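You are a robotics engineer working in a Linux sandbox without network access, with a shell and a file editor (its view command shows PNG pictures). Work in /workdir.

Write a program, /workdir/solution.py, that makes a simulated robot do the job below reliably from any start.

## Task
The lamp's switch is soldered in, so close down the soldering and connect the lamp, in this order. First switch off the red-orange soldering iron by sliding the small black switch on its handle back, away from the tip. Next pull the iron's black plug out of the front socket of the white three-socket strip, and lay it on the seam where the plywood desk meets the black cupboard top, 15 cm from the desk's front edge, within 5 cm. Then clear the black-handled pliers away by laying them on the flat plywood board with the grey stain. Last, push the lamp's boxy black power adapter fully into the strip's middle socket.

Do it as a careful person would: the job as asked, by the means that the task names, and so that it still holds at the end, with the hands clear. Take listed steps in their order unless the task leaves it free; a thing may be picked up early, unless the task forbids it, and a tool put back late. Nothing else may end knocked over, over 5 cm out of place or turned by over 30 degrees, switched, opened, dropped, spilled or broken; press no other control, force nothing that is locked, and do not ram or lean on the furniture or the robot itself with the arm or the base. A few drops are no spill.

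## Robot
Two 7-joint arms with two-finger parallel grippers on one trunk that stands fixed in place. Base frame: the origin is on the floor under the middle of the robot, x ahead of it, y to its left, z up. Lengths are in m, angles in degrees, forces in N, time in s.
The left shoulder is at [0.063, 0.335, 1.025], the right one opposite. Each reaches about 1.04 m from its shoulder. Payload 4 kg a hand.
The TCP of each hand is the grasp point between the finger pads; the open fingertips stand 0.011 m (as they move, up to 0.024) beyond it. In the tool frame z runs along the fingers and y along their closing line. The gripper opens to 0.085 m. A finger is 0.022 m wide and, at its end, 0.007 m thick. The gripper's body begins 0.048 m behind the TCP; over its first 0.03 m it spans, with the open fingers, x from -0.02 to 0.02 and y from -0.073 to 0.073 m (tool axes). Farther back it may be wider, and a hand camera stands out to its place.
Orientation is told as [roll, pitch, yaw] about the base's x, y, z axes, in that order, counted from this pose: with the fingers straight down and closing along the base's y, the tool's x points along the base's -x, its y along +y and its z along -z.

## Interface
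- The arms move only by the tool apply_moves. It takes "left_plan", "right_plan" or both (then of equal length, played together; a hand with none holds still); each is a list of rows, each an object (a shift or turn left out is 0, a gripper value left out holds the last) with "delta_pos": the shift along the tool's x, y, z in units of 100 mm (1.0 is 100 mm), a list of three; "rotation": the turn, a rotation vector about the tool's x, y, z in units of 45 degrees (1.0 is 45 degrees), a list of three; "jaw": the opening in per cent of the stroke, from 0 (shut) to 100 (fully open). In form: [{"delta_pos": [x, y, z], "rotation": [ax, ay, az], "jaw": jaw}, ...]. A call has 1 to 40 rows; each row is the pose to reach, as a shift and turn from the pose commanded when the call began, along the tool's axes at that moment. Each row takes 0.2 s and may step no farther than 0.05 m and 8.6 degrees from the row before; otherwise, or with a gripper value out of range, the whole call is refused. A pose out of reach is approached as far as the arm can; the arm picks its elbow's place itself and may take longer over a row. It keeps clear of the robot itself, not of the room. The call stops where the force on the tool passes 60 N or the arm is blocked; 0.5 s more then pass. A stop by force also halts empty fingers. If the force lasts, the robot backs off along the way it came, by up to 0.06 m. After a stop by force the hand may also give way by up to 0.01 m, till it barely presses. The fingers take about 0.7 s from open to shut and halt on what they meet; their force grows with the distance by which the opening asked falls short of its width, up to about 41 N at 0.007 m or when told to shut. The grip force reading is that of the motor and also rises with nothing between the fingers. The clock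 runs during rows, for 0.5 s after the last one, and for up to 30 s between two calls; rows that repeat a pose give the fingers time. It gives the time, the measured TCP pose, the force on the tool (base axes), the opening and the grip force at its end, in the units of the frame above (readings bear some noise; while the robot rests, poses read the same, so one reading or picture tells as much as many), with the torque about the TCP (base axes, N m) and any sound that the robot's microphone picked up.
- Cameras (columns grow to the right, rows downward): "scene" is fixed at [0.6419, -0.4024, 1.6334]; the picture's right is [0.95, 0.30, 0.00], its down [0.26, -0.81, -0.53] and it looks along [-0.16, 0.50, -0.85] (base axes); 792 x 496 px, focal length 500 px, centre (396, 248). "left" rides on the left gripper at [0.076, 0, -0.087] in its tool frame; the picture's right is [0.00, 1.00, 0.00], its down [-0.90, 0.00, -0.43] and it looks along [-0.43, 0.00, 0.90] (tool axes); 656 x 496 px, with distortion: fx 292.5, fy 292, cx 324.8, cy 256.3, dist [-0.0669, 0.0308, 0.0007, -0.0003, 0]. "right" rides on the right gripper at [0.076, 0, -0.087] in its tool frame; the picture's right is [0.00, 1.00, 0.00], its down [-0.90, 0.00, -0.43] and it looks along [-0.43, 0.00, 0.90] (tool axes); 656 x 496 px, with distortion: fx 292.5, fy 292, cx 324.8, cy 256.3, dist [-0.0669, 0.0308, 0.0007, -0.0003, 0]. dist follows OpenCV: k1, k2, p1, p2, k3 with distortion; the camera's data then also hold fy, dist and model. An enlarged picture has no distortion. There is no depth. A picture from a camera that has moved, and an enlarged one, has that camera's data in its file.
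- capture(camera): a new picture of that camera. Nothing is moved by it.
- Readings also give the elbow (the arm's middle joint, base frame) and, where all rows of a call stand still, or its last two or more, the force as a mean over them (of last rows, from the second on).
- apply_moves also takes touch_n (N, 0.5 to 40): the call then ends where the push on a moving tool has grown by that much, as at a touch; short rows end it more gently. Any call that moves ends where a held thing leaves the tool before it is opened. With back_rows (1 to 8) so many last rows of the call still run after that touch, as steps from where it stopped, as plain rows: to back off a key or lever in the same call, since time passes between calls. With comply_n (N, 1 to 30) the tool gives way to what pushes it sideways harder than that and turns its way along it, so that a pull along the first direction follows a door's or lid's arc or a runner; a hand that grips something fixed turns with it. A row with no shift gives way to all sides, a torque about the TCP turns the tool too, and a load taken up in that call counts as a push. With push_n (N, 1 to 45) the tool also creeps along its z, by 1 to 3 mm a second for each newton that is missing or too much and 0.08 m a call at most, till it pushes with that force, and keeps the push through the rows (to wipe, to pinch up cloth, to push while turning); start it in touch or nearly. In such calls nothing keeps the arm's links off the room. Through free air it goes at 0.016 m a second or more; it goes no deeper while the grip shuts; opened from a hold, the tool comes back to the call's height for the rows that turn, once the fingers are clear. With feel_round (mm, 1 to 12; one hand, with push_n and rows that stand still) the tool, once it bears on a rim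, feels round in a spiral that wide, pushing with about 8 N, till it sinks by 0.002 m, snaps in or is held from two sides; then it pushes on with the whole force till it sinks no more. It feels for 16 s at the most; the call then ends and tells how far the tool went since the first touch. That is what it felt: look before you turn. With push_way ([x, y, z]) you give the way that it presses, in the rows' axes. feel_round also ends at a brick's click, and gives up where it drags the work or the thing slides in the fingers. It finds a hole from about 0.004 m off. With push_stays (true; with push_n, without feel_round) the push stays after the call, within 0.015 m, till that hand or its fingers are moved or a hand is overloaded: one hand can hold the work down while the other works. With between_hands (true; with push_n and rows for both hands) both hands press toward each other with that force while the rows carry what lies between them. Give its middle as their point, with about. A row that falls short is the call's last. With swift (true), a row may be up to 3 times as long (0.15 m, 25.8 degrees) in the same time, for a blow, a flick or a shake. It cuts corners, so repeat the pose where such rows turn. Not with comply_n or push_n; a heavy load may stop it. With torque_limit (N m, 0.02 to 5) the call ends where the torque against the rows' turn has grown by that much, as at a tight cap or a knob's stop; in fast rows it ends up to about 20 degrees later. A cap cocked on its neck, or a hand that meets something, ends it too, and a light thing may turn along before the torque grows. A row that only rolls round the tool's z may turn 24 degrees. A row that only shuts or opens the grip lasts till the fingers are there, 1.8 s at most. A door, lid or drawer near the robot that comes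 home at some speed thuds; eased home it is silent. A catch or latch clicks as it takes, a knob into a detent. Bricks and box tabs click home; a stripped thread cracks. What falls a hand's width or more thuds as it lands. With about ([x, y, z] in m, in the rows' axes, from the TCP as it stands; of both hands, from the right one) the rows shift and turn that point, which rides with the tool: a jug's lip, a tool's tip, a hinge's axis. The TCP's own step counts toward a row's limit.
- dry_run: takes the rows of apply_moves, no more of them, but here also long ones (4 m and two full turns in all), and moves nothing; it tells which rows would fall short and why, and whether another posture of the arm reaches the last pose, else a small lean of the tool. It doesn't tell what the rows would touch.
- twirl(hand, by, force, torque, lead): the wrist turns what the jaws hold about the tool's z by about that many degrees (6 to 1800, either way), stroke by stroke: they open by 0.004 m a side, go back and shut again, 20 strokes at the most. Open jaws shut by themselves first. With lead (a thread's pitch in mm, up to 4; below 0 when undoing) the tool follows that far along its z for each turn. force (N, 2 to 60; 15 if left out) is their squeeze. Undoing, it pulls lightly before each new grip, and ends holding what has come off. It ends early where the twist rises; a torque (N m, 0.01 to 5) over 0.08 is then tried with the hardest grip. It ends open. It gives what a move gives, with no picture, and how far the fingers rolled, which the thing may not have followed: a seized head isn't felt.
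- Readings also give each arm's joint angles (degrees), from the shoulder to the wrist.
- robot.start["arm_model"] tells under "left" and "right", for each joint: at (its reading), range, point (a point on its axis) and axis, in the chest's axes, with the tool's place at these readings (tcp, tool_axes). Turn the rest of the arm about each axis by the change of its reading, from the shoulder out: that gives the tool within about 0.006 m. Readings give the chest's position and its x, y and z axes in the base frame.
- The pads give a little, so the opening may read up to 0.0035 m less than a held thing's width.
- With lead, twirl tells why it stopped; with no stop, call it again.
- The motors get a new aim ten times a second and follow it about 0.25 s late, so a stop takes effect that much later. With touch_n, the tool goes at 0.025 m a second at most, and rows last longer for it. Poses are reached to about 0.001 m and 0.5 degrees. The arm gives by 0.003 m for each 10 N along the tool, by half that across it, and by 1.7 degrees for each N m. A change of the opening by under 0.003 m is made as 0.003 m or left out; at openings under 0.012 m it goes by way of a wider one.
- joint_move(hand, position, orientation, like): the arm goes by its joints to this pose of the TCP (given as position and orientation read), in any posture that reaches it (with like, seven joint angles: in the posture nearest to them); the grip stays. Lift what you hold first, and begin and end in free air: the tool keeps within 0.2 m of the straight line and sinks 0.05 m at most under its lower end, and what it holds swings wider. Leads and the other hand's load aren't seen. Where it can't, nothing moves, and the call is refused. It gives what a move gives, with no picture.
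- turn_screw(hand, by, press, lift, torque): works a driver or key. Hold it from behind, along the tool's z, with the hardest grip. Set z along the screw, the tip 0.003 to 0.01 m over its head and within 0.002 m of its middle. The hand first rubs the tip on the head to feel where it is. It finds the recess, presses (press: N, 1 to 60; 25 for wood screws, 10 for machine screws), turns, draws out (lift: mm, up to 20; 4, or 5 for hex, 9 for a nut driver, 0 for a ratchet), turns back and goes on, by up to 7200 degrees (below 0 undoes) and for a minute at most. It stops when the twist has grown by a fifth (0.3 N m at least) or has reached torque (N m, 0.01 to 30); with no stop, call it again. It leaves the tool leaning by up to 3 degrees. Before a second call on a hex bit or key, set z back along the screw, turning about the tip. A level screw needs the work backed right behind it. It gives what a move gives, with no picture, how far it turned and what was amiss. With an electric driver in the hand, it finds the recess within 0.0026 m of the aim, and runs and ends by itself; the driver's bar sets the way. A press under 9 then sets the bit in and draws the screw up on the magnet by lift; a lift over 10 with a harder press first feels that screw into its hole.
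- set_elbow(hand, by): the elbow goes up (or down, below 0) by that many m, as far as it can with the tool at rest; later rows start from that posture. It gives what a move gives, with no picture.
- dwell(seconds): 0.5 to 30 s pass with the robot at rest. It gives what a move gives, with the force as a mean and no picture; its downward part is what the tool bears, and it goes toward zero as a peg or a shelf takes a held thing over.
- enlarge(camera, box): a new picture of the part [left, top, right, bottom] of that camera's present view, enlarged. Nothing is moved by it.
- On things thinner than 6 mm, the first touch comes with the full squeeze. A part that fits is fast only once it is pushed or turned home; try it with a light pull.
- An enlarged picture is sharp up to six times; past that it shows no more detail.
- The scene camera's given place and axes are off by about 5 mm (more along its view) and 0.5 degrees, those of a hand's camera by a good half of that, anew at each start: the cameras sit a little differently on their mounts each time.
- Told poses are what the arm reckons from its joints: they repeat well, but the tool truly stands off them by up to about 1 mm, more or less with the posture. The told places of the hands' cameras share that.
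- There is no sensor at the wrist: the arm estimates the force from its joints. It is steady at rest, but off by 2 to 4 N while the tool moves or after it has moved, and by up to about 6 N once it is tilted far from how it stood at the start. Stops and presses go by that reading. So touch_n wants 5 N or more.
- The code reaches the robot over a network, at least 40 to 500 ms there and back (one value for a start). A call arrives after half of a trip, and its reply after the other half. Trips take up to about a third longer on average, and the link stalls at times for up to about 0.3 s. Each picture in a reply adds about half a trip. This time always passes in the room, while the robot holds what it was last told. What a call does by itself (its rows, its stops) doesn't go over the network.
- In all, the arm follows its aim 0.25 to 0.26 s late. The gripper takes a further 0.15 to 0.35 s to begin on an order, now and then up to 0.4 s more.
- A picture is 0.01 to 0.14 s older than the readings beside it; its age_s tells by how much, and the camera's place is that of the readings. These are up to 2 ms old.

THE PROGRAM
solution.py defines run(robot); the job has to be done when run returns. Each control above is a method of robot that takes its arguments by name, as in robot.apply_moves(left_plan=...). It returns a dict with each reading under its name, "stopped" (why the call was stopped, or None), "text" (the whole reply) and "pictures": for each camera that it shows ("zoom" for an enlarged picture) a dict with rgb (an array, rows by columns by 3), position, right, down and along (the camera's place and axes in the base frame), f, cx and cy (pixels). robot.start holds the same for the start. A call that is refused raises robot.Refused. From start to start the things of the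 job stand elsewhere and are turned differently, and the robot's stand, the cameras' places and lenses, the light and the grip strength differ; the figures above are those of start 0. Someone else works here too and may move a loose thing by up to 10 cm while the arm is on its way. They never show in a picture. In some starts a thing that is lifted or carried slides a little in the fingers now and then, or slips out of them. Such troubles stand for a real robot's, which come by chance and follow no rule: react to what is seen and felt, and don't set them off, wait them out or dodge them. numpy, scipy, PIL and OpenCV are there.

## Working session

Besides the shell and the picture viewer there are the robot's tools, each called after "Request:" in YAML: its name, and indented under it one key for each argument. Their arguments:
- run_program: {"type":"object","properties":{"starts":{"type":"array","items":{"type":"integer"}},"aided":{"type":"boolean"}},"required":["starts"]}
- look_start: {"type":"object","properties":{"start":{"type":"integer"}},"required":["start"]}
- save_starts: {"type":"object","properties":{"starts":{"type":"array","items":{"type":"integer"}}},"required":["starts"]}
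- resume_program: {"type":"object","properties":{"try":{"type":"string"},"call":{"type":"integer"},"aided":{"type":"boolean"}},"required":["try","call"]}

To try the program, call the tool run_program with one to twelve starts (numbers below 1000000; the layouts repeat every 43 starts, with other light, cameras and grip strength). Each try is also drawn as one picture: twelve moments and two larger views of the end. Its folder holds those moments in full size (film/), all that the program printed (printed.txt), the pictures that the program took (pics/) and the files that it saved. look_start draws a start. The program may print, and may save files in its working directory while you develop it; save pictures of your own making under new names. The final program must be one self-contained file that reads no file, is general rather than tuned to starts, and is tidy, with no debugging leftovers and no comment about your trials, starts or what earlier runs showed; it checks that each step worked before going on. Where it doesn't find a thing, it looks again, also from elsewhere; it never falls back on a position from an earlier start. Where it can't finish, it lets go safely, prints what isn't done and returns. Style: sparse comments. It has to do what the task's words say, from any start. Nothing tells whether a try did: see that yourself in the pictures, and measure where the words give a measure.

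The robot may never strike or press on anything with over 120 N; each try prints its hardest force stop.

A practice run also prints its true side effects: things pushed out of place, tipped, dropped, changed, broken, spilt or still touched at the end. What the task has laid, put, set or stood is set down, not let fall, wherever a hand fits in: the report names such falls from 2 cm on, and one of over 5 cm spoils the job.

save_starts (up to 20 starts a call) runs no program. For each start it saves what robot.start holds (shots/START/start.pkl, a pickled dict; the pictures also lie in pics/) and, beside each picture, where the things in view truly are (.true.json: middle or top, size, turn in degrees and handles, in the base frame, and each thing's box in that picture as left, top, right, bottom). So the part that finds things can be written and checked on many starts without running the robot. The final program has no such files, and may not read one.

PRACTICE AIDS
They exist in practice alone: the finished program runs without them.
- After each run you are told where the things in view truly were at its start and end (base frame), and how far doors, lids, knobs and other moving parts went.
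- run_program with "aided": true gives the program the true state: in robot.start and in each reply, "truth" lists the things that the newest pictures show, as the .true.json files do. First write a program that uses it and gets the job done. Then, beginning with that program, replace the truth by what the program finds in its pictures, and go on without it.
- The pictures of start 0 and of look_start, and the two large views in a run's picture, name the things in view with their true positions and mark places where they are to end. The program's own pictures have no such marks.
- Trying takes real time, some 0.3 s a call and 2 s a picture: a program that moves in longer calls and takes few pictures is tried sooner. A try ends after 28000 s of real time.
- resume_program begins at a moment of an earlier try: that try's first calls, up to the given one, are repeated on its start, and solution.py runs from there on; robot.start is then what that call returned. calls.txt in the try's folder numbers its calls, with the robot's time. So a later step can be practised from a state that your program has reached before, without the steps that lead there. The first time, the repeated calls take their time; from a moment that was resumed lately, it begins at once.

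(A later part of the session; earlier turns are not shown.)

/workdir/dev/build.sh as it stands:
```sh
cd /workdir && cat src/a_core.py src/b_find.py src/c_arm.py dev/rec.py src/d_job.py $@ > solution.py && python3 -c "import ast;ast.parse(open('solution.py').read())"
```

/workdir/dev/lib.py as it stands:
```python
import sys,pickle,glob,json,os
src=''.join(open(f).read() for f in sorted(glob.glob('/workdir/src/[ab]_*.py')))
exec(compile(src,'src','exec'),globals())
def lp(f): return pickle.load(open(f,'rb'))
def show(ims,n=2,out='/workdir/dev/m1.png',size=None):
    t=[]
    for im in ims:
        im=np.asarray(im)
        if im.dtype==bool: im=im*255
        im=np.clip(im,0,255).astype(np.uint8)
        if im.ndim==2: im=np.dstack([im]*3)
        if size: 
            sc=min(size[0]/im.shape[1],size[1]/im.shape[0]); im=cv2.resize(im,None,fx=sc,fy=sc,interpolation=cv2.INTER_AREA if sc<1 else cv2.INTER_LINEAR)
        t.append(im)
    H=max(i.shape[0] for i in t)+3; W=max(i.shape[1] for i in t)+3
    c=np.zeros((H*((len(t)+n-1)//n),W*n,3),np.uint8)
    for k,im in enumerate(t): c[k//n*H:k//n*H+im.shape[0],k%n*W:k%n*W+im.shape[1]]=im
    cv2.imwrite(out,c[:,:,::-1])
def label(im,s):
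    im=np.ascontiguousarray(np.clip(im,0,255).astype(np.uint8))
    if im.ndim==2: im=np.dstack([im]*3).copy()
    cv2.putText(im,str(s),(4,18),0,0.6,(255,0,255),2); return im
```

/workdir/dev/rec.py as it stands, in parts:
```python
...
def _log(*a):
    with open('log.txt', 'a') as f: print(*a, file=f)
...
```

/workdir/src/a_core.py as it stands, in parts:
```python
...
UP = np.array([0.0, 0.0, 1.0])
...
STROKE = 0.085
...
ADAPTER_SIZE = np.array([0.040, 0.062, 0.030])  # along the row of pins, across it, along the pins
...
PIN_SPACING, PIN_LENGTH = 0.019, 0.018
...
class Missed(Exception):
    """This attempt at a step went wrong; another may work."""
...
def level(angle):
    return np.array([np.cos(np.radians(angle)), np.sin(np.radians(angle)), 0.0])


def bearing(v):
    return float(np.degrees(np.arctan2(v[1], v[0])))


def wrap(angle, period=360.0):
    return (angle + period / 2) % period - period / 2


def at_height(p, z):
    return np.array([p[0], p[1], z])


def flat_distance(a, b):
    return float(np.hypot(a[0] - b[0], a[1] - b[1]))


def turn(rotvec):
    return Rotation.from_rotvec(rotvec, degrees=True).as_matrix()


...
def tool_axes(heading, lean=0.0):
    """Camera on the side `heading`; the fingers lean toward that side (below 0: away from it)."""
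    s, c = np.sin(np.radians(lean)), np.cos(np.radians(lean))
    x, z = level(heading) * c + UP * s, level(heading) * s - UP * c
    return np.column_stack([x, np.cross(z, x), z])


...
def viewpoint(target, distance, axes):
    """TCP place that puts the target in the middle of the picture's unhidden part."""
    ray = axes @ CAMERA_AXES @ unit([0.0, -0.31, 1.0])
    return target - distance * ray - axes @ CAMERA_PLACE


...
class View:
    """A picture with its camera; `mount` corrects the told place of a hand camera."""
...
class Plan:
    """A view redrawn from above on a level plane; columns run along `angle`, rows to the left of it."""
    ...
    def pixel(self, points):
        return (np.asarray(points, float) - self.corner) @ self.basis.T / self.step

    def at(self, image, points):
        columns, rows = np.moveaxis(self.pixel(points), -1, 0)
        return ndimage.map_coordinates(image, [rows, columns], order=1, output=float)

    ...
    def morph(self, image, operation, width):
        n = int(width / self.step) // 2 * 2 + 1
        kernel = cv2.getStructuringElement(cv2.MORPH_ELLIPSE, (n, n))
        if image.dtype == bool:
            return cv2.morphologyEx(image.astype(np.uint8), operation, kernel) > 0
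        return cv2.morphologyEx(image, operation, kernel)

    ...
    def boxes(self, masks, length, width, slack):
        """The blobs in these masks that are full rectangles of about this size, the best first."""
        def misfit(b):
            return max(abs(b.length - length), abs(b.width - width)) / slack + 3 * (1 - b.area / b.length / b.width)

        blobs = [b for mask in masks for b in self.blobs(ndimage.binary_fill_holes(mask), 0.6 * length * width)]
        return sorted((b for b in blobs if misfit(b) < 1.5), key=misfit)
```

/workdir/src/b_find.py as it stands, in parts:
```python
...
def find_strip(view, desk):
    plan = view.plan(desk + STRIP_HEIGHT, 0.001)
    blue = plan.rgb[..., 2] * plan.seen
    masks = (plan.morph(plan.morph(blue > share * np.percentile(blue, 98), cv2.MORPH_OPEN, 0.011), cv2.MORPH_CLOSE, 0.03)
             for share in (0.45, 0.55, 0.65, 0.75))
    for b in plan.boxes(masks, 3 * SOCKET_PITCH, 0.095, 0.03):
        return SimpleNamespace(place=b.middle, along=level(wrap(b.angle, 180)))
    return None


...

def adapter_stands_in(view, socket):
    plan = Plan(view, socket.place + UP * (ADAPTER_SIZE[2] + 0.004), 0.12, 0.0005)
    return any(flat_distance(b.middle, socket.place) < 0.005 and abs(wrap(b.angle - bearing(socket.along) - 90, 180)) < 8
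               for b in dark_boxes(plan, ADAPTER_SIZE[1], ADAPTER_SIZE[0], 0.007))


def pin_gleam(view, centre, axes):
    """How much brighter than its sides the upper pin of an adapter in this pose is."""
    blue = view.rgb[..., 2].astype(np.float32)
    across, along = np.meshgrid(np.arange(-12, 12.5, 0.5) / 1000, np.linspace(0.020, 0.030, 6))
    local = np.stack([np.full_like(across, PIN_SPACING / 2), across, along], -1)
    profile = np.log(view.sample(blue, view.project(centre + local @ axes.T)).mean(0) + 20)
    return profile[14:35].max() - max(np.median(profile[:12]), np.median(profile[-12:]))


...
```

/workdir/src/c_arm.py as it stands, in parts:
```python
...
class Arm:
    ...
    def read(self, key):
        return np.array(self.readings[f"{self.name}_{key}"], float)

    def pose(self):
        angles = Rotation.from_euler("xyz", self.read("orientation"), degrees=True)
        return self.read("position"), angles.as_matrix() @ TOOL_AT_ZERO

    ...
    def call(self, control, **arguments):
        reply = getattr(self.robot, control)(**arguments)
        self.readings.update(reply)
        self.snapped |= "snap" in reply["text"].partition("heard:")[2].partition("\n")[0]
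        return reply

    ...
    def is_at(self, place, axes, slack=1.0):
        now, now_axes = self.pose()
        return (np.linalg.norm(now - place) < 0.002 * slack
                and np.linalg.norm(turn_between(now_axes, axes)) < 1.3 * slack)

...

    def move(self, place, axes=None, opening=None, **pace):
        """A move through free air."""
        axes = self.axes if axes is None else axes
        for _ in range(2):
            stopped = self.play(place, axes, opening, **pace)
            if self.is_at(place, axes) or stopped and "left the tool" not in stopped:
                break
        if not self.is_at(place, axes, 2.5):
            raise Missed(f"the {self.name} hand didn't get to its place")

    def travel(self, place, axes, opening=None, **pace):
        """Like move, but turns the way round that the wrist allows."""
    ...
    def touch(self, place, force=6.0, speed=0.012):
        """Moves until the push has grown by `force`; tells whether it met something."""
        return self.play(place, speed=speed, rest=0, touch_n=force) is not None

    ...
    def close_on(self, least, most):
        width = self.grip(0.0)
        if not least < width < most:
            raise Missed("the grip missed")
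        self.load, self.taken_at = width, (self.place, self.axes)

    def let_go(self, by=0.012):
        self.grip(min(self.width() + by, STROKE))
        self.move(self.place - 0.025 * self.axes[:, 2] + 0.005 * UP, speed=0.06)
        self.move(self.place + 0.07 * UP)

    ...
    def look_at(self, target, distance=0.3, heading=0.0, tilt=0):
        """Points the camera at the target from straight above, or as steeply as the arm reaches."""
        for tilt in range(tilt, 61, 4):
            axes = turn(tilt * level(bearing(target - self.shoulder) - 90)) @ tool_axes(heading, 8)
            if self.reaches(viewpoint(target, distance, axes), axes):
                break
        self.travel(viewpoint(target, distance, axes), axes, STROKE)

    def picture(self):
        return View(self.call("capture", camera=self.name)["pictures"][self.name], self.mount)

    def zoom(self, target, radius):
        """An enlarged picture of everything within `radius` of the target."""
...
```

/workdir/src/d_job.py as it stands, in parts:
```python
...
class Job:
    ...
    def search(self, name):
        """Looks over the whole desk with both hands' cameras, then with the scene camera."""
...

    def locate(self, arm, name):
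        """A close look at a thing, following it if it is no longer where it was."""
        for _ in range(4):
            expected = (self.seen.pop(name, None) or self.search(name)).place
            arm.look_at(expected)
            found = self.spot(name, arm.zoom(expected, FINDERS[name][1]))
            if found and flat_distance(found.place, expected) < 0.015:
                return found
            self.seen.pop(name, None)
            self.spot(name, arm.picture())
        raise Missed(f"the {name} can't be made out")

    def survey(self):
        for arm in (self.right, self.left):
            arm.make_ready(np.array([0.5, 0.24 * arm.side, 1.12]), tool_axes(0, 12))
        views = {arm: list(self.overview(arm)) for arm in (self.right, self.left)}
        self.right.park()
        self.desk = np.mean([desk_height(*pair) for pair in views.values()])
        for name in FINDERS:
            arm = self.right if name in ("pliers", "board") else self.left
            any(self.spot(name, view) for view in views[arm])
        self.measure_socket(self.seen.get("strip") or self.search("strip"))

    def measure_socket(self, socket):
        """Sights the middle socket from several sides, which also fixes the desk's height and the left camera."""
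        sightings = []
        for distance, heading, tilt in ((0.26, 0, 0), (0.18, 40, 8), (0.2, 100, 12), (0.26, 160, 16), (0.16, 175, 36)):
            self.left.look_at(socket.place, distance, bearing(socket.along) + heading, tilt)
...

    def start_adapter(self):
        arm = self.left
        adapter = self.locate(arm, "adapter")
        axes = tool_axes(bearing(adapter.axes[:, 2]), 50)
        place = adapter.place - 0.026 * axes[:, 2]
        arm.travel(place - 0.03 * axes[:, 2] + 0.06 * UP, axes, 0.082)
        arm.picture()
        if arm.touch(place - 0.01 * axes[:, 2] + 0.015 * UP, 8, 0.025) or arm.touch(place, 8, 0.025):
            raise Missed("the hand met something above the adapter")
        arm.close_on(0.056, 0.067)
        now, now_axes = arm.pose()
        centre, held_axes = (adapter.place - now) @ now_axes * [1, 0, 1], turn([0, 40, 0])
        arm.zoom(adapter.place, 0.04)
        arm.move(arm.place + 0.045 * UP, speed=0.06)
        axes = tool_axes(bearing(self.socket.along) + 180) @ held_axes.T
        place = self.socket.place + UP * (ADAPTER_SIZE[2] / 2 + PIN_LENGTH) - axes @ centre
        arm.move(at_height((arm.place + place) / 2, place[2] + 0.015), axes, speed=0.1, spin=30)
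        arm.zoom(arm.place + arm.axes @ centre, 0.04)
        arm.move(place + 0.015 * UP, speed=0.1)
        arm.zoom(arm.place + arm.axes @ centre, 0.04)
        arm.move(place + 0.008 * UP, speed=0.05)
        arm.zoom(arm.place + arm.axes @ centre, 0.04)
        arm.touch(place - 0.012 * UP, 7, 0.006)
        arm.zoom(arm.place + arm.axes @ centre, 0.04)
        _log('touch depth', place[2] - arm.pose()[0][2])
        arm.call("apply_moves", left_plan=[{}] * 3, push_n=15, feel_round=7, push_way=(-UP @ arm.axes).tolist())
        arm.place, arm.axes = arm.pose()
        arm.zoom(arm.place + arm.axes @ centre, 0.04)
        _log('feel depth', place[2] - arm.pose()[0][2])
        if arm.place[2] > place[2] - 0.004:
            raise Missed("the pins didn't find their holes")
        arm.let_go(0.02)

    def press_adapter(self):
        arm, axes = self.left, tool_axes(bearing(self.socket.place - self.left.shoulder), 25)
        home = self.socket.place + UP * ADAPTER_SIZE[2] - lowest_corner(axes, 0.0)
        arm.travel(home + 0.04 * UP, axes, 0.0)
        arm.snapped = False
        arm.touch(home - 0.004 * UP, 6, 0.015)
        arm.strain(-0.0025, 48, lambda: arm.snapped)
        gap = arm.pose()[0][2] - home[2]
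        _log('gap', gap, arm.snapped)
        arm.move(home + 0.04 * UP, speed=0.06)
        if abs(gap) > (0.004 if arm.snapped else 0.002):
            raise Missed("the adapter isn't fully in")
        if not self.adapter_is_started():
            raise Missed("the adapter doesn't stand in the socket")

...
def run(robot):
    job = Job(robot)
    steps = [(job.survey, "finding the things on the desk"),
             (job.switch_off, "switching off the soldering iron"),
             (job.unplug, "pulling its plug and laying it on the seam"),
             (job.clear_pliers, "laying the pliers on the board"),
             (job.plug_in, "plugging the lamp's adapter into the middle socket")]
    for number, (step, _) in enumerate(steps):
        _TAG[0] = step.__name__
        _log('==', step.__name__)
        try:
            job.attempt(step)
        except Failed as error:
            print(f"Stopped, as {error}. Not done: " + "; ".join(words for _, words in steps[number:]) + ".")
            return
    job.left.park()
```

View /workdir/dev/m1.png

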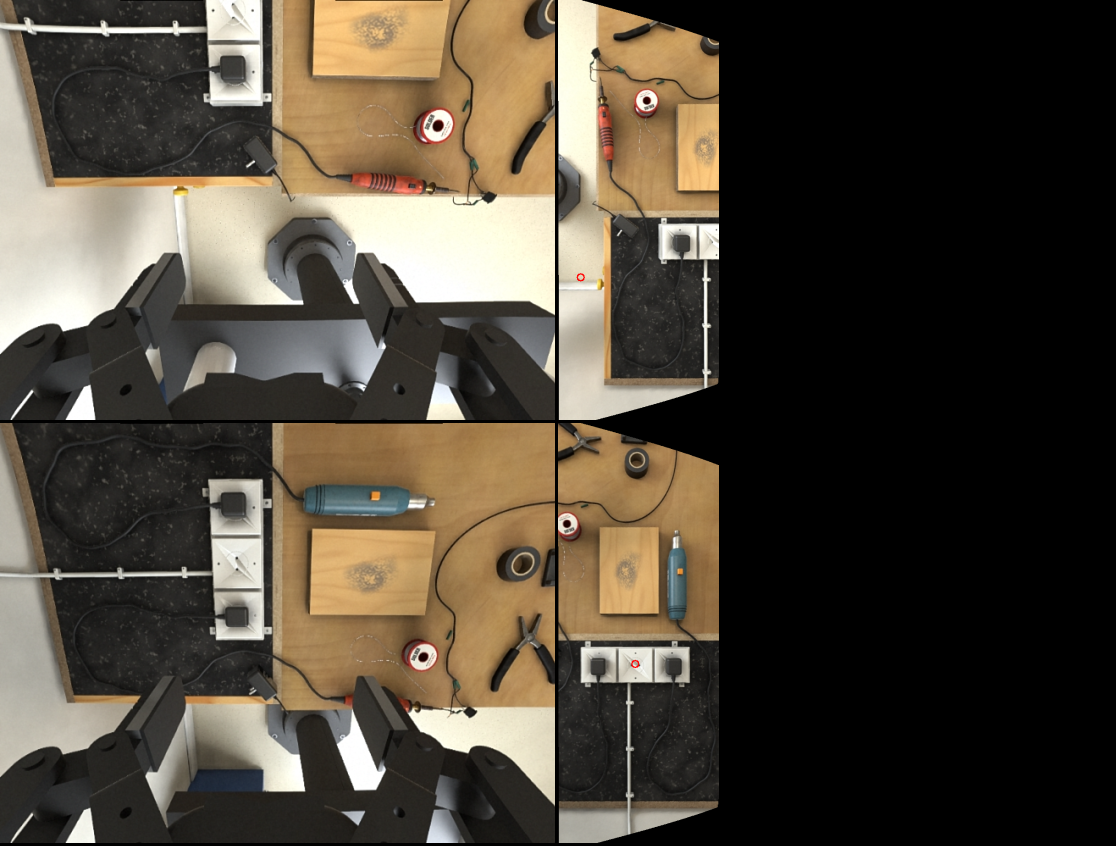

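```bash
cd /workdir && python3 - <<'E'
import re
p='src/b_find.py'; s=open(p).read()
s=s.replace('''        return SimpleNamespace(place=b.middle, along=level(wrap(b.angle, 180)))
''','''        around = b.middle + np.array([[x, y, 0] for x in (-0.155, 0, 0.155) for y in (-0.06, 0, 0.06)]) @ turn(UP * b.angle).T
        if plan.at(plan.seen, around).min() > 0.5 and np.median(plan.at(blue, around)) < 0.5 * np.median(blue[b.mask]):
            return SimpleNamespace(place=b.middle, along=level(wrap(b.angle, 180)))
''')
a=s.index('def adapter_stands_in'); b=s.index('def pin_gleam')
s=s[:a]+'''def adapter_stands_in(view, socket):
    plan = Plan(view, socket.place + UP * (ADAPTER_SIZE[2] + 0.003), (0.07, 0.076), 0.0005, bearing(socket.along))
    dark = plan.morph(plan.grey < 0.5 * np.percentile(plan.grey, 80), cv2.MORPH_CLOSE, 0.006)
    return any(flat_distance(b.middle, socket.place) < 0.005 and abs(wrap(b.angle - bearing(socket.along) - 90, 180)) < 8
               for b in plan.boxes([plan.morph(dark, cv2.MORPH_OPEN, 0.012)], ADAPTER_SIZE[1], ADAPTER_SIZE[0], 0.007))


'''+s[b:]
open(p,'w').write(s)
p='src/c_arm.py'; s=open(p).read()
s=s.replace('''    def move(self, place, axes=None, opening=None, **pace):''','''    def move(self, place, axes=None, opening=None, slack=2.5, **pace):''')
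s=s.replace('''        if not self.is_at(place, axes, 2.5):''','''        if not self.is_at(place, axes, slack):''')
s=s.replace('''        self.travel(viewpoint(target, distance, axes), axes, STROKE)''','''        self.travel(viewpoint(target, distance, axes), axes, STROKE, slack=15)''')
open(p,'w').write(s)
p='src/d_job.py'; s=open(p).read()
a=s.index('    def start_adapter'); b=s.index('    def press_adapter')
s=s[:a]+'''    def start_adapter(self):
        arm = self.left
        adapter = self.locate(arm, "adapter")
        axes = tool_axes(bearing(adapter.axes[:, 2]) + 180, -32)
        place = adapter.place - 0.026 * axes[:, 2]
        arm.travel(place - 0.03 * axes[:, 2] + 0.05 * UP, axes, 0.082)
        arm.picture()
        if arm.touch(place - 0.01 * axes[:, 2] + 0.015 * UP, 8, 0.025) or arm.touch(place, 8, 0.025):
            raise Missed("the hand met something above the adapter")
        arm.close_on(0.056, 0.067)
        now, now_axes = arm.pose()
        centre = (adapter.place - now) @ now_axes * [1, 0, 1]
        arm.zoom(adapter.place, 0.04)
        arm.move(arm.place + 0.075 * UP, speed=0.06)
        axes = tool_axes(bearing(self.socket.along), 90 - 32)
        place = self.socket.place + UP * (ADAPTER_SIZE[2] / 2 + PIN_LENGTH) - axes @ centre
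        arm.travel(at_height(place, arm.place[2]), axes, speed=0.06, spin=25)
        arm.zoom(arm.place + arm.axes @ centre, 0.04)
        arm.move(place + 0.008 * UP, speed=0.05)
        arm.zoom(arm.place + arm.axes @ centre, 0.04)
        arm.touch(place - 0.012 * UP, 7, 0.006)
        arm.zoom(arm.place + arm.axes @ centre, 0.04)
        _log('touch depth', place[2] - arm.pose()[0][2])
        arm.call("apply_moves", left_plan=[{}] * 3, push_n=15, feel_round=7, push_way=(-UP @ arm.axes).tolist())
        arm.place, arm.axes = arm.pose()
        arm.zoom(arm.place + arm.axes @ centre, 0.04)
        _log('feel depth', place[2] - arm.pose()[0][2])
        if arm.place[2] > place[2] - 0.004:
            raise Missed("the pins didn't find their holes")
        arm.let_go(0.02)

'''+s[b:]
open(p,'w').write(s)
E
sh dev/build.sh && python3 - <<'E'
exec(open('/workdir/dev/lib.py').read())
for f in sorted(glob.glob('runs/018_start*/v00[23]*')):
    d=lp(f); print(f[5:22],find_strip(View(d['pic'],np.zeros(6)),0.75))
for f in sorted(glob.glob('runs/018_start*/v0[23]*plug_in_leftz.pkl')):
    d=lp(f); T={t['name']:t for t in d['state']['truth']}
    if 'socket' not in T or abs(d['state']['left_orientation'][1]-8)>1: continue
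    s=SimpleNamespace(place=at_height(T['socket']['centre'],0.78),along=level(0))
    if flat_distance(d['pic']['position'],s.place)<0.06: print(f[5:22],adapter_stands_in(View(d['pic'],d['mount']),s),T.get('lamp power adapter',{}).get('centre'))
E
python3 dev/t1.py strip
```

```text
018_start1/v002_s None
018_start1/v003_s None
018_start10/v002_ None
018_start10/v003_ None
018_start12/v002_ None
018_start12/v003_ None
018_start6/v002_s None
018_start6/v003_s namespace(place=array([0.74501018, 0.25916904, 0.78      ]), along=array([1., 0., 0.]))
018_start8/v002_s None
018_start8/v003_s namespace(place=array([0.73956673, 0.35299736, 0.78      ]), along=array([1., 0., 0.]))
018_start9/v002_s None
018_start9/v003_s namespace(place=array([0.74278439, 0.30704365, 0.78      ]), along=array([1., 0., 0.]))
018_start1/v022_p False [0.566, 0.275, 0.77]
018_start1/v024_p False [0.566, 0.275, 0.77]
018_start1/v026_p False [0.566, 0.275, 0.77]
018_start1/v028_p False [0.566, 0.275, 0.77]
018_start10/v022_ False [0.566, 0.225, 0.77]
018_start10/v024_ False [0.566, 0.225, 0.77]
018_start10/v026_ False [0.566, 0.225, 0.77]
018_start10/v028_ False [0.566, 0.225, 0.77]
018_start12/v023_ False [0.466, 0.325, 0.77]
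018_start12/v032_ True [0.695, 0.36, 0.791]
018_start12/v033_ True [0.695, 0.36, 0.791]
018_start8/v022_p False [0.516, 0.325, 0.77]
018_start8/v031_p True [0.744, 0.36, 0.792]
018_start8/v032_p True [0.744, 0.36, 0.792]
018_start9/v022_p False [0.516, 0.275, 0.77]
018_start9/v031_p True [0.745, 0.31, 0.791]
018_start9/v032_p True [0.745, 0.31, 0.791]
strip
   11 - - - - - -
   13 - - - - [-2,-31]0 -
   14 - - - - - -
   15 - - - [3,-6]-0 - -
   16 - - - - [-5,-13]1 -
   2 - - - - - -
   24 - - - [-1,-2]0 - -
   26 - - - - [-12,-10]0 -
   3 - - - - [6,-6]0 -
   4 - - - [-1,-5]0 - -
   6 - - - - [-5,-9]0 -
   7 - - - [5,-5]-0 - -
5.339140176773071
```

```bash
cd /workdir && python3 - <<'E'
p='src/b_find.py'; s=open(p).read()
a=s.index('        around = b.middle + np.array'); b=s.index('            return SimpleNamespace(place=b.middle, along=level(wrap')
s=s[:a]+'''        beside = b.middle + np.array([[x, y, 0] for x in (-0.08, 0.08) for y in (-0.075, 0.075)]) @ turn(UP * b.angle).T
        if plan.at(plan.seen & (blue < 0.7 * np.median(blue[b.mask])), beside).min() > 0:
'''+s[b:]
open(p,'w').write(s)
E
python3 - <<'E'
exec(open('/workdir/dev/lib.py').read())
ims=[]
for f in sorted(glob.glob('/workdir/runs/018_start*/v003*')):
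    d=lp(f); v=View(d['pic'],np.zeros(6)); r=find_strip(v,0.75); print(f[14:32],r)
    if r is None: ims.append(v.rgb)
if ims: show(ims,2,size=(560,420))
E
python3 dev/t1.py strip; git status 2>/dev/null | head -3
```

```text
018_start1/v003_su namespace(place=array([0.79154715, 0.30428652, 0.78      ]), along=array([0.99998775, 0.00495052, 0.        ]))
018_start10/v003_s namespace(place=array([0.79422911, 0.25473791, 0.78      ]), along=array([ 0.99998799, -0.00490202,  0.        ]))
018_start12/v003_s namespace(place=array([0.69020047, 0.35422374, 0.78      ]), along=array([ 0.99998775, -0.0049502 ,  0.        ]))
018_start6/v003_su namespace(place=array([0.74501018, 0.25916904, 0.78      ]), along=array([1., 0., 0.]))
018_start8/v003_su namespace(place=array([0.73956673, 0.35299736, 0.78      ]), along=array([1., 0., 0.]))
018_start9/v003_su namespace(place=array([0.74278439, 0.30704365, 0.78      ]), along=array([1., 0., 0.]))
strip
   11 - - - - - [-50,-18]0
   13 - - - - [-2,-31]0 [-53,-16]0
   14 - - - [-1,-4]0 - [-51,-16]0
   15 - - - [3,-6]-0 - [-37,-18]-1
   16 - - - [-5,-8]0 [-5,-13]1 [-54,-16]0
   2 - - - - - [-52,-18]0
   24 - - - [-1,-2]0 - [-38,-12]0
   26 - - - - [-12,-10]0 [-54,-14]0
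   3 - - - - [6,-6]0 [-49,-16]0
   4 - - - [-1,-5]0 - [-51,-13]0
   6 - - - [-2,0]0 [-5,-9]0 [-52,-11]0
   7 - - - [5,-5]-0 - [-53,-15]-0
5.196355104446411
```

```bash
cd /workdir && ls runs/011_start11 | head -30 | tr '\n' ' '; python3 - <<'E'
exec(open('/workdir/dev/lib.py').read())
f=glob.glob('runs/011_start11/v015*')[0]
d=lp(f); v=View(d['pic'],None if 'scene' in f else np.zeros(6)); r=find_strip(v,0.75); print(f,r,[ (t['name'],t['centre']) for t in d['state']['truth'] if 'socket' in t['name']])
p=v.plan(0.78,0.001); im=p.rgb*p.seen[...,None]; im=np.ascontiguousarray(im.astype(np.uint8))
if r: cv2.circle(im,tuple(int(a) for a in p.pixel(r.place)),8,(255,0,0),2)
show([v.rgb,im],2,size=(560,420))
E
```

```text
calls.txt film film.png pics printed.txt solution.py v000_ov_right.pkl v001_ov_right.pkl v002_ov_left.pkl v003_ov_left.pkl v004_ov_scene.pkl v005_pliers_right.pkl v006_pliers_rightz.pkl v007_board_right.pkl v008_board_rightz.pkl v009_iron_right.pkl v010_iron_rightz.pkl v011_iron_left.pkl v012_iron_leftz.pkl v013_adapter_left.pkl v014_adapter_leftz.pkl v015_strip_left.pkl v016_strip_leftz.pkl v017_seam_left.pkl v018_seam_leftz.pkl runs/011_start11/v015_strip_left.pkl namespace(place=array([0.74480916, 0.3422277 , 0.78      ]), along=array([1., 0., 0.])) [('socket', [0.795, 0.36, 0.776])]
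```

View /workdir/dev/m1.png

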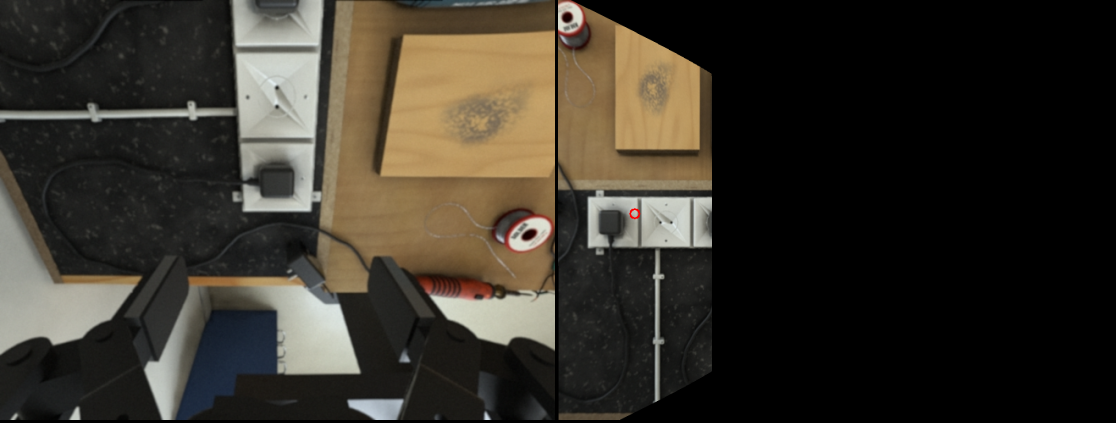

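```bash
cd /workdir && python3 - <<'E'
p='src/b_find.py'; s=open(p).read()
a=s.index('        beside = b.middle + np.array'); b=s.index('            return SimpleNamespace(place=b.middle, along=level(wrap')
s=s[:a]+'''        on, beside = (b.middle + np.array([[x, y, 0] for x in np.linspace(-length, length, 8) for y in (-width, width)])
                      @ turn(UP * b.angle).T for length, width in ((0.12, 0.03), (0.1, 0.075)))
        white = blue > 0.7 * np.median(blue[b.mask])
        if plan.at(white, on).mean() > 0.7 and plan.at(plan.seen & ~white, beside).mean() > 0.8:
'''+s[b:]
open(p,'w').write(s)
p='src/d_job.py'; s=open(p).read()
s=s.replace('''        self.measure_socket(self.seen.get("strip") or self.search("strip"))

    def measure_socket(self, socket):
        """Sights the middle socket from several sides, which also fixes the desk's height and the left camera."""
        sightings = []
''','''
    def measure_socket(self):
        """Sights the middle socket from several sides, which also fixes the desk's height and the left camera."""
        socket, sightings = self.recall("strip"), []
''')
s=s.replace('''    def locate(self, arm, name):''','''    def recall(self, name):
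        """The last sighting of a thing; it is used once, so that a second attempt looks anew."""
        if name not in self.seen:
            self.search(name)
        return self.seen.pop(name)

    def locate(self, arm, name):''')
s=s.replace('''expected = (self.seen.pop(name, None) or self.search(name)).place''','''expected = self.recall(name).place''')
s=s.replace('''    steps = [(job.survey, "finding the things on the desk"),
''','''    steps = [(job.survey, "looking over the desk"),
             (job.measure_socket, "finding the middle socket"),
''')
open(p,'w').write(s)
E
python3 - <<'E'
exec(open('/workdir/dev/lib.py').read())
for f in sorted(glob.glob('/workdir/runs/01[2-8]_start*/v003*')):
    d=lp(f); v=View(d['pic'],np.zeros(6)); r=find_strip(v,0.75); print(f[14:26],None if r is None else r.place[:2].round(3),end='; ')
E
python3 dev/t1.py strip; sh dev/build.sh
```

```text
013_start15/ [0.693 0.303]; 013_start2/v [0.792 0.252]; 014_start15/ [0.693 0.303]; 014_start2/v [0.793 0.252]; 017_start2/v None; 017_start3/v None; 018_start1/v [0.792 0.304]; 018_start10/ [0.794 0.255]; 018_start12/ [0.69  0.354]; 018_start6/v [0.745 0.259]; 018_start8/v [0.74  0.353]; 018_start9/v [0.743 0.307]; strip
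   11 - - - - - -
   13 - - - - [-2,-31]0 -
   14 - - - [-1,-4]0 - -
   15 - - - [3,-6]-0 - -
   16 - - - [-5,-8]0 [-5,-13]1 -
   2 - - - - - -
   24 - - - [-1,-2]0 - -
   26 - - - - [-12,-10]0 -
   3 - - - - - -
   4 - - - [-1,-5]0 - -
   6 - - - [-2,0]0 [-5,-9]0 -
   7 - - - [5,-5]-0 - -
5.104193210601807
```

Request:
run_program:
  starts: [8,10,12,3]
  aided: true

```text
start 8: the program ran to its end; ended at 235 s after 146 calls; force stops 0; side effects: none; picture: runs/019_start8/film.png
truly, at the start (base frame, m): soldering iron switch middle [0.468, 0.046, 0.784], slid to 0.007 (shut 0.0, open 0.007); soldering iron plug middle [0.655, 0.36, 0.783], turned 180.0 degrees; flat-nose pliers middle [0.573, -0.199, 0.756], turned -90.0 degrees; plywood offcut middle [0.73, 0.12, 0.759], turned -90.0 degrees; lamp power adapter middle [0.516, 0.325, 0.77], turned -58.0 degrees; socket middle [0.745, 0.36, 0.776], turned 180.0 degrees; wired switch rocker middle [0.442, -0.129, 0.765], turned to -8.0 degrees (shut -8.0, open 8.0); wired rocker switch middle [0.448, -0.122, 0.759], turned -36.0 degrees; switch wire middle [0.485, -0.094, 0.755]; lamp return wire middle [0.483, -0.089, 0.754]; threaded heat-shrink sleeve middle [0.509, -0.09, 0.757], turned -147.0 degrees; threaded heat-shrink sleeve middle [0.505, -0.086, 0.753], turned -164.0 degrees; lamp lead fork middle [0.527, -0.071, 0.756], turned -131.0 degrees; supply return wire middle [0.431, -0.107, 0.737]; threaded heat-shrink sleeve middle [0.429, -0.125, 0.732], turned 165.0 degrees; solder spool middle [0.574, 0.007, 0.763], turned -20.0 degrees
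truly, at the end (base frame, m): soldering iron switch middle [0.468, 0.053, 0.784], slid to 0.0 (shut 0.0, open 0.007); soldering iron plug middle [0.59, 0.287, 0.771], turned 177.0 degrees; flat-nose pliers middle [0.702, 0.121, 0.774], turned -9.0 degrees; plywood offcut middle [0.73, 0.12, 0.759], turned -90.0 degrees; lamp power adapter middle [0.746, 0.36, 0.786], turned 0.0 degrees; socket middle [0.745, 0.36, 0.776], turned 180.0 degrees; wooden stick middle [0.51, -0.39, 0.752], turned -76.0 degrees; wired switch rocker middle [0.444, -0.131, 0.766], turned to -8.0 degrees (shut -8.0, open 8.0); wired rocker switch middle [0.449, -0.123, 0.759], turned -35.0 degrees; spare switch rocker middle [0.597, -0.404, 0.762], turned to -8.0 degrees (shut -8.0, open 8.0); spare rocker switch middle [0.606, -0.4, 0.76], turned -65.0 degrees; soldering iron cord middle [0.566, 0.455, 0.756]; threaded heat-shrink sleeve middle [0.424, -0.122, 0.739], turned 166.0 degrees; supply return wire middle [0.428, -0.105, 0.747]; switch wire middle [0.485, -0.094, 0.754]; soldering iron middle [0.469, 0.061, 0.766], turned -96.0 degrees
truly, parts that move: soldering iron switch slides from 0 (shut) to 7 (open) mm: 7 at the start, -0 to 7 on the way, 0 at the end; wired switch rocker turns from -8 (shut) to 8 (open) degrees: -8 at the start, -8 to -8 on the way, -8 at the end; pliers handle turns from 0 (shut) to 44 (open) degrees: 41 at the start, 40.7 to 41 on the way, 40.7 at the end; heat gun switch slides from 0 (shut) to 9 (open) mm: 0 at the start, 0 to 0 on the way, 0 at the end; spare switch rocker turns from -8 (shut) to 8 (open) degrees: -8 at the start, -8 to -8 on the way, -8 at the end

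start 10: the program ran to its end; ended at 273 s after 145 calls; force stops 0; side effects: none; picture: runs/019_start10/film.png
truly, at the start (base frame, m): soldering iron plug middle [0.705, 0.26, 0.783], turned -180.0 degrees; flat-nose pliers middle [0.624, -0.299, 0.756], turned -90.0 degrees; plywood offcut middle [0.78, 0.02, 0.759], turned -90.0 degrees; lamp power adapter middle [0.566, 0.225, 0.77], turned -58.0 degrees; socket middle [0.795, 0.26, 0.776], turned 180.0 degrees; wired rocker switch middle [0.498, -0.222, 0.759], turned -36.0 degrees
truly, at the end (base frame, m): soldering iron switch middle [0.519, -0.047, 0.784], slid to -0.0 (shut 0.0, open 0.007); soldering iron plug middle [0.642, 0.181, 0.771], turned 177.0 degrees; flat-nose pliers middle [0.759, 0.027, 0.774], turned -12.0 degrees; plywood offcut middle [0.78, 0.02, 0.759], turned -90.0 degrees; lamp power adapter middle [0.796, 0.26, 0.786], turned 0.0 degrees; socket middle [0.795, 0.26, 0.776], turned 180.0 degrees; wired switch rocker middle [0.493, -0.23, 0.766], turned to -8.0 degrees (shut -8.0, open 8.0); wired rocker switch middle [0.498, -0.223, 0.759], turned -35.0 degrees; supply return wire middle [0.478, -0.206, 0.744]; threaded heat-shrink sleeve middle [0.475, -0.222, 0.737], turned 167.0 degrees; lamp return wire middle [0.534, -0.189, 0.756]; switch wire middle [0.535, -0.194, 0.755]; threaded heat-shrink sleeve middle [0.559, -0.19, 0.757], turned -147.0 degrees; threaded heat-shrink sleeve middle [0.555, -0.185, 0.752], turned -164.0 degrees; soldering iron cord middle [0.617, 0.353, 0.756]; lamp lead fork middle [0.577, -0.171, 0.756], turned -131.0 degrees
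truly, parts that move: pliers handle turns from 0 (shut) to 44 (open) degrees: 41 at the start, 41 to 43 on the way, 43 at the end; soldering iron switch slides from 0 (shut) to 7 (open) mm: 7 at the start, -0 to 7 on the way, -0 at the end; wired switch rocker turns from -8 (shut) to 8 (open) degrees: -8 at the start, -8 to -8 on the way, -8 at the end; heat gun switch slides from 0 (shut) to 9 (open) mm: 0 at the start, 0 to 0 on the way, 0 at the end

start 12: the program ran to its end; ended at 291 s after 162 calls; force stops 0; side effects: soldering iron plug tipped; picture: runs/019_start12/film.png
truly, at the start (base frame, m): soldering iron switch middle [0.418, 0.046, 0.784], slid to 0.007 (shut 0.0, open 0.007); soldering iron plug middle [0.605, 0.36, 0.783], turned 180.0 degrees; flat-nose pliers middle [0.523, -0.199, 0.756], turned -90.0 degrees; plywood offcut middle [0.68, 0.12, 0.759], turned -90.0 degrees; lamp power adapter middle [0.466, 0.325, 0.77], turned -58.0 degrees; socket middle [0.695, 0.36, 0.776], turned 180.0 degrees; wired switch rocker middle [0.392, -0.129, 0.765], turned to -8.0 degrees (shut -8.0, open 8.0); wired rocker switch middle [0.398, -0.122, 0.759], turned -36.0 degrees; switch wire middle [0.435, -0.094, 0.755]; lamp return wire middle [0.433, -0.089, 0.754]; threaded heat-shrink sleeve middle [0.459, -0.09, 0.757], turned -147.0 degrees; threaded heat-shrink sleeve middle [0.455, -0.086, 0.753], turned -164.0 degrees; lamp lead fork middle [0.477, -0.071, 0.756], turned -131.0 degrees; supply return wire middle [0.381, -0.107, 0.737]; soldering iron middle [0.42, 0.061, 0.766], turned -96.0 degrees; soldering iron cord middle [0.526, 0.486, 0.757]
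truly, at the end (base frame, m): soldering iron switch middle [0.418, 0.053, 0.784], slid to -0.0 (shut 0.0, open 0.007); soldering iron plug middle [0.551, 0.293, 0.77], turned -163.0 degrees; flat-nose pliers middle [0.523, -0.199, 0.756], turned -90.0 degrees; plywood offcut middle [0.68, 0.12, 0.759], turned -90.0 degrees; lamp power adapter middle [0.456, 0.316, 0.77], turned -108.0 degrees; socket middle [0.695, 0.36, 0.776], turned 180.0 degrees; pliers handle middle [0.518, -0.26, 0.755], turned to 41.0 degrees (shut 0.0, open 44.0); wooden stick middle [0.46, -0.39, 0.752], turned -76.0 degrees; spare switch rocker middle [0.547, -0.404, 0.762], turned to -8.0 degrees (shut -8.0, open 8.0); spare rocker switch middle [0.556, -0.4, 0.76], turned -65.0 degrees; wired switch rocker middle [0.392, -0.129, 0.765], turned to -8.0 degrees (shut -8.0, open 8.0); wired rocker switch middle [0.398, -0.122, 0.759], turned -36.0 degrees; soldering iron cord middle [0.521, 0.455, 0.757]; switch wire middle [0.435, -0.094, 0.755]; soldering iron middle [0.418, 0.06, 0.766], turned -95.0 degrees; threaded heat-shrink sleeve middle [0.459, -0.09, 0.757], turned -147.0 degrees
truly, parts that move: soldering iron switch slides from 0 (shut) to 7 (open) mm: 7 at the start, -0 to 7 on the way, -0 at the end; wired switch rocker turns from -8 (shut) to 8 (open) degrees: -8 at the start, -8 to -8 on the way, -8 at the end; pliers handle turns from 0 (shut) to 44 (open) degrees: 41 at the start, 41 to 41 on the way, 41 at the end; spare switch rocker turns from -8 (shut) to 8 (open) degrees: -8 at the start, -8 to -8 on the way, -8 at the end; heat gun switch slides from 0 (shut) to 9 (open) mm: 0 at the start, 0 to 0 on the way, 0 at the end; pine drawer slides from 0 (shut) to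 360 (open) mm: 0 at the start, 0 to 0 on the way, 0 at the end
Stopped, as the grip missed. Not done: pulling its plug and laying it on the seam; laying the pliers on the board; plugging the lamp's adapter into the middle socket.

start 3: the program ran to its end; ended at 239 s after 148 calls; force stops 0; side effects: none; picture: runs/019_start3/film.png
truly, at the start (base frame, m): soldering iron switch middle [0.518, 0.046, 0.784], slid to 0.007 (shut 0.0, open 0.007); soldering iron plug middle [0.705, 0.36, 0.783], turned 180.0 degrees; flat-nose pliers middle [0.623, -0.199, 0.756], turned -90.0 degrees; plywood offcut middle [0.78, 0.12, 0.759], turned -90.0 degrees; lamp power adapter middle [0.566, 0.325, 0.77], turned -58.0 degrees; socket middle [0.795, 0.36, 0.776], turned 180.0 degrees; soldering iron cord middle [0.626, 0.486, 0.757]; wired switch rocker middle [0.492, -0.129, 0.765], turned to -8.0 degrees (shut -8.0, open 8.0); wired rocker switch middle [0.498, -0.122, 0.759], turned -36.0 degrees; soldering iron middle [0.52, 0.061, 0.766], turned -96.0 degrees; supply return wire middle [0.481, -0.107, 0.737]; lamp return wire middle [0.533, -0.089, 0.754]; switch wire middle [0.535, -0.094, 0.755]; threaded heat-shrink sleeve middle [0.479, -0.125, 0.732], turned 165.0 degrees; threaded heat-shrink sleeve middle [0.559, -0.09, 0.757], turned -147.0 degrees; threaded heat-shrink sleeve middle [0.555, -0.086, 0.753], turned -164.0 degrees
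truly, at the end (base frame, m): soldering iron switch middle [0.519, 0.053, 0.784], slid to -0.0 (shut 0.0, open 0.007); soldering iron plug middle [0.646, 0.287, 0.771], turned 177.0 degrees; flat-nose pliers middle [0.756, 0.123, 0.774], turned -10.0 degrees; plywood offcut middle [0.78, 0.12, 0.759], turned -90.0 degrees; lamp power adapter middle [0.796, 0.36, 0.788], turned 0.0 degrees; socket middle [0.795, 0.36, 0.776], turned 180.0 degrees; wooden stick middle [0.56, -0.39, 0.752], turned -76.0 degrees; wired switch rocker middle [0.493, -0.129, 0.766], turned to -8.0 degrees (shut -8.0, open 8.0); wired rocker switch middle [0.498, -0.122, 0.759], turned -35.0 degrees; threaded heat-shrink sleeve middle [0.475, -0.122, 0.737], turned 166.0 degrees; supply return wire middle [0.478, -0.105, 0.744]; spare switch rocker middle [0.647, -0.404, 0.762], turned to -8.0 degrees (shut -8.0, open 8.0); soldering iron middle [0.52, 0.06, 0.766], turned -97.0 degrees; switch wire middle [0.535, -0.094, 0.755]; spare rocker switch middle [0.656, -0.4, 0.76], turned -65.0 degrees; lamp return wire middle [0.534, -0.089, 0.756]
truly, parts that move: soldering iron switch slides from 0 (shut) to 7 (open) mm: 7 at the start, -0 to 7 on the way, -0 at the end; wired switch rocker turns from -8 (shut) to 8 (open) degrees: -8 at the start, -8 to -8 on the way, -8 at the end; pliers handle turns from 0 (shut) to 44 (open) degrees: 41 at the start, 40.7 to 41.5 on the way, 40.7 at the end; heat gun switch slides from 0 (shut) to 9 (open) mm: 0 at the start, 0 to 0 on the way, 0 at the end; spare switch rocker turns from -8 (shut) to 8 (open) degrees: -8 at the start, -8 to -8 on the way, -8 at the end
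```

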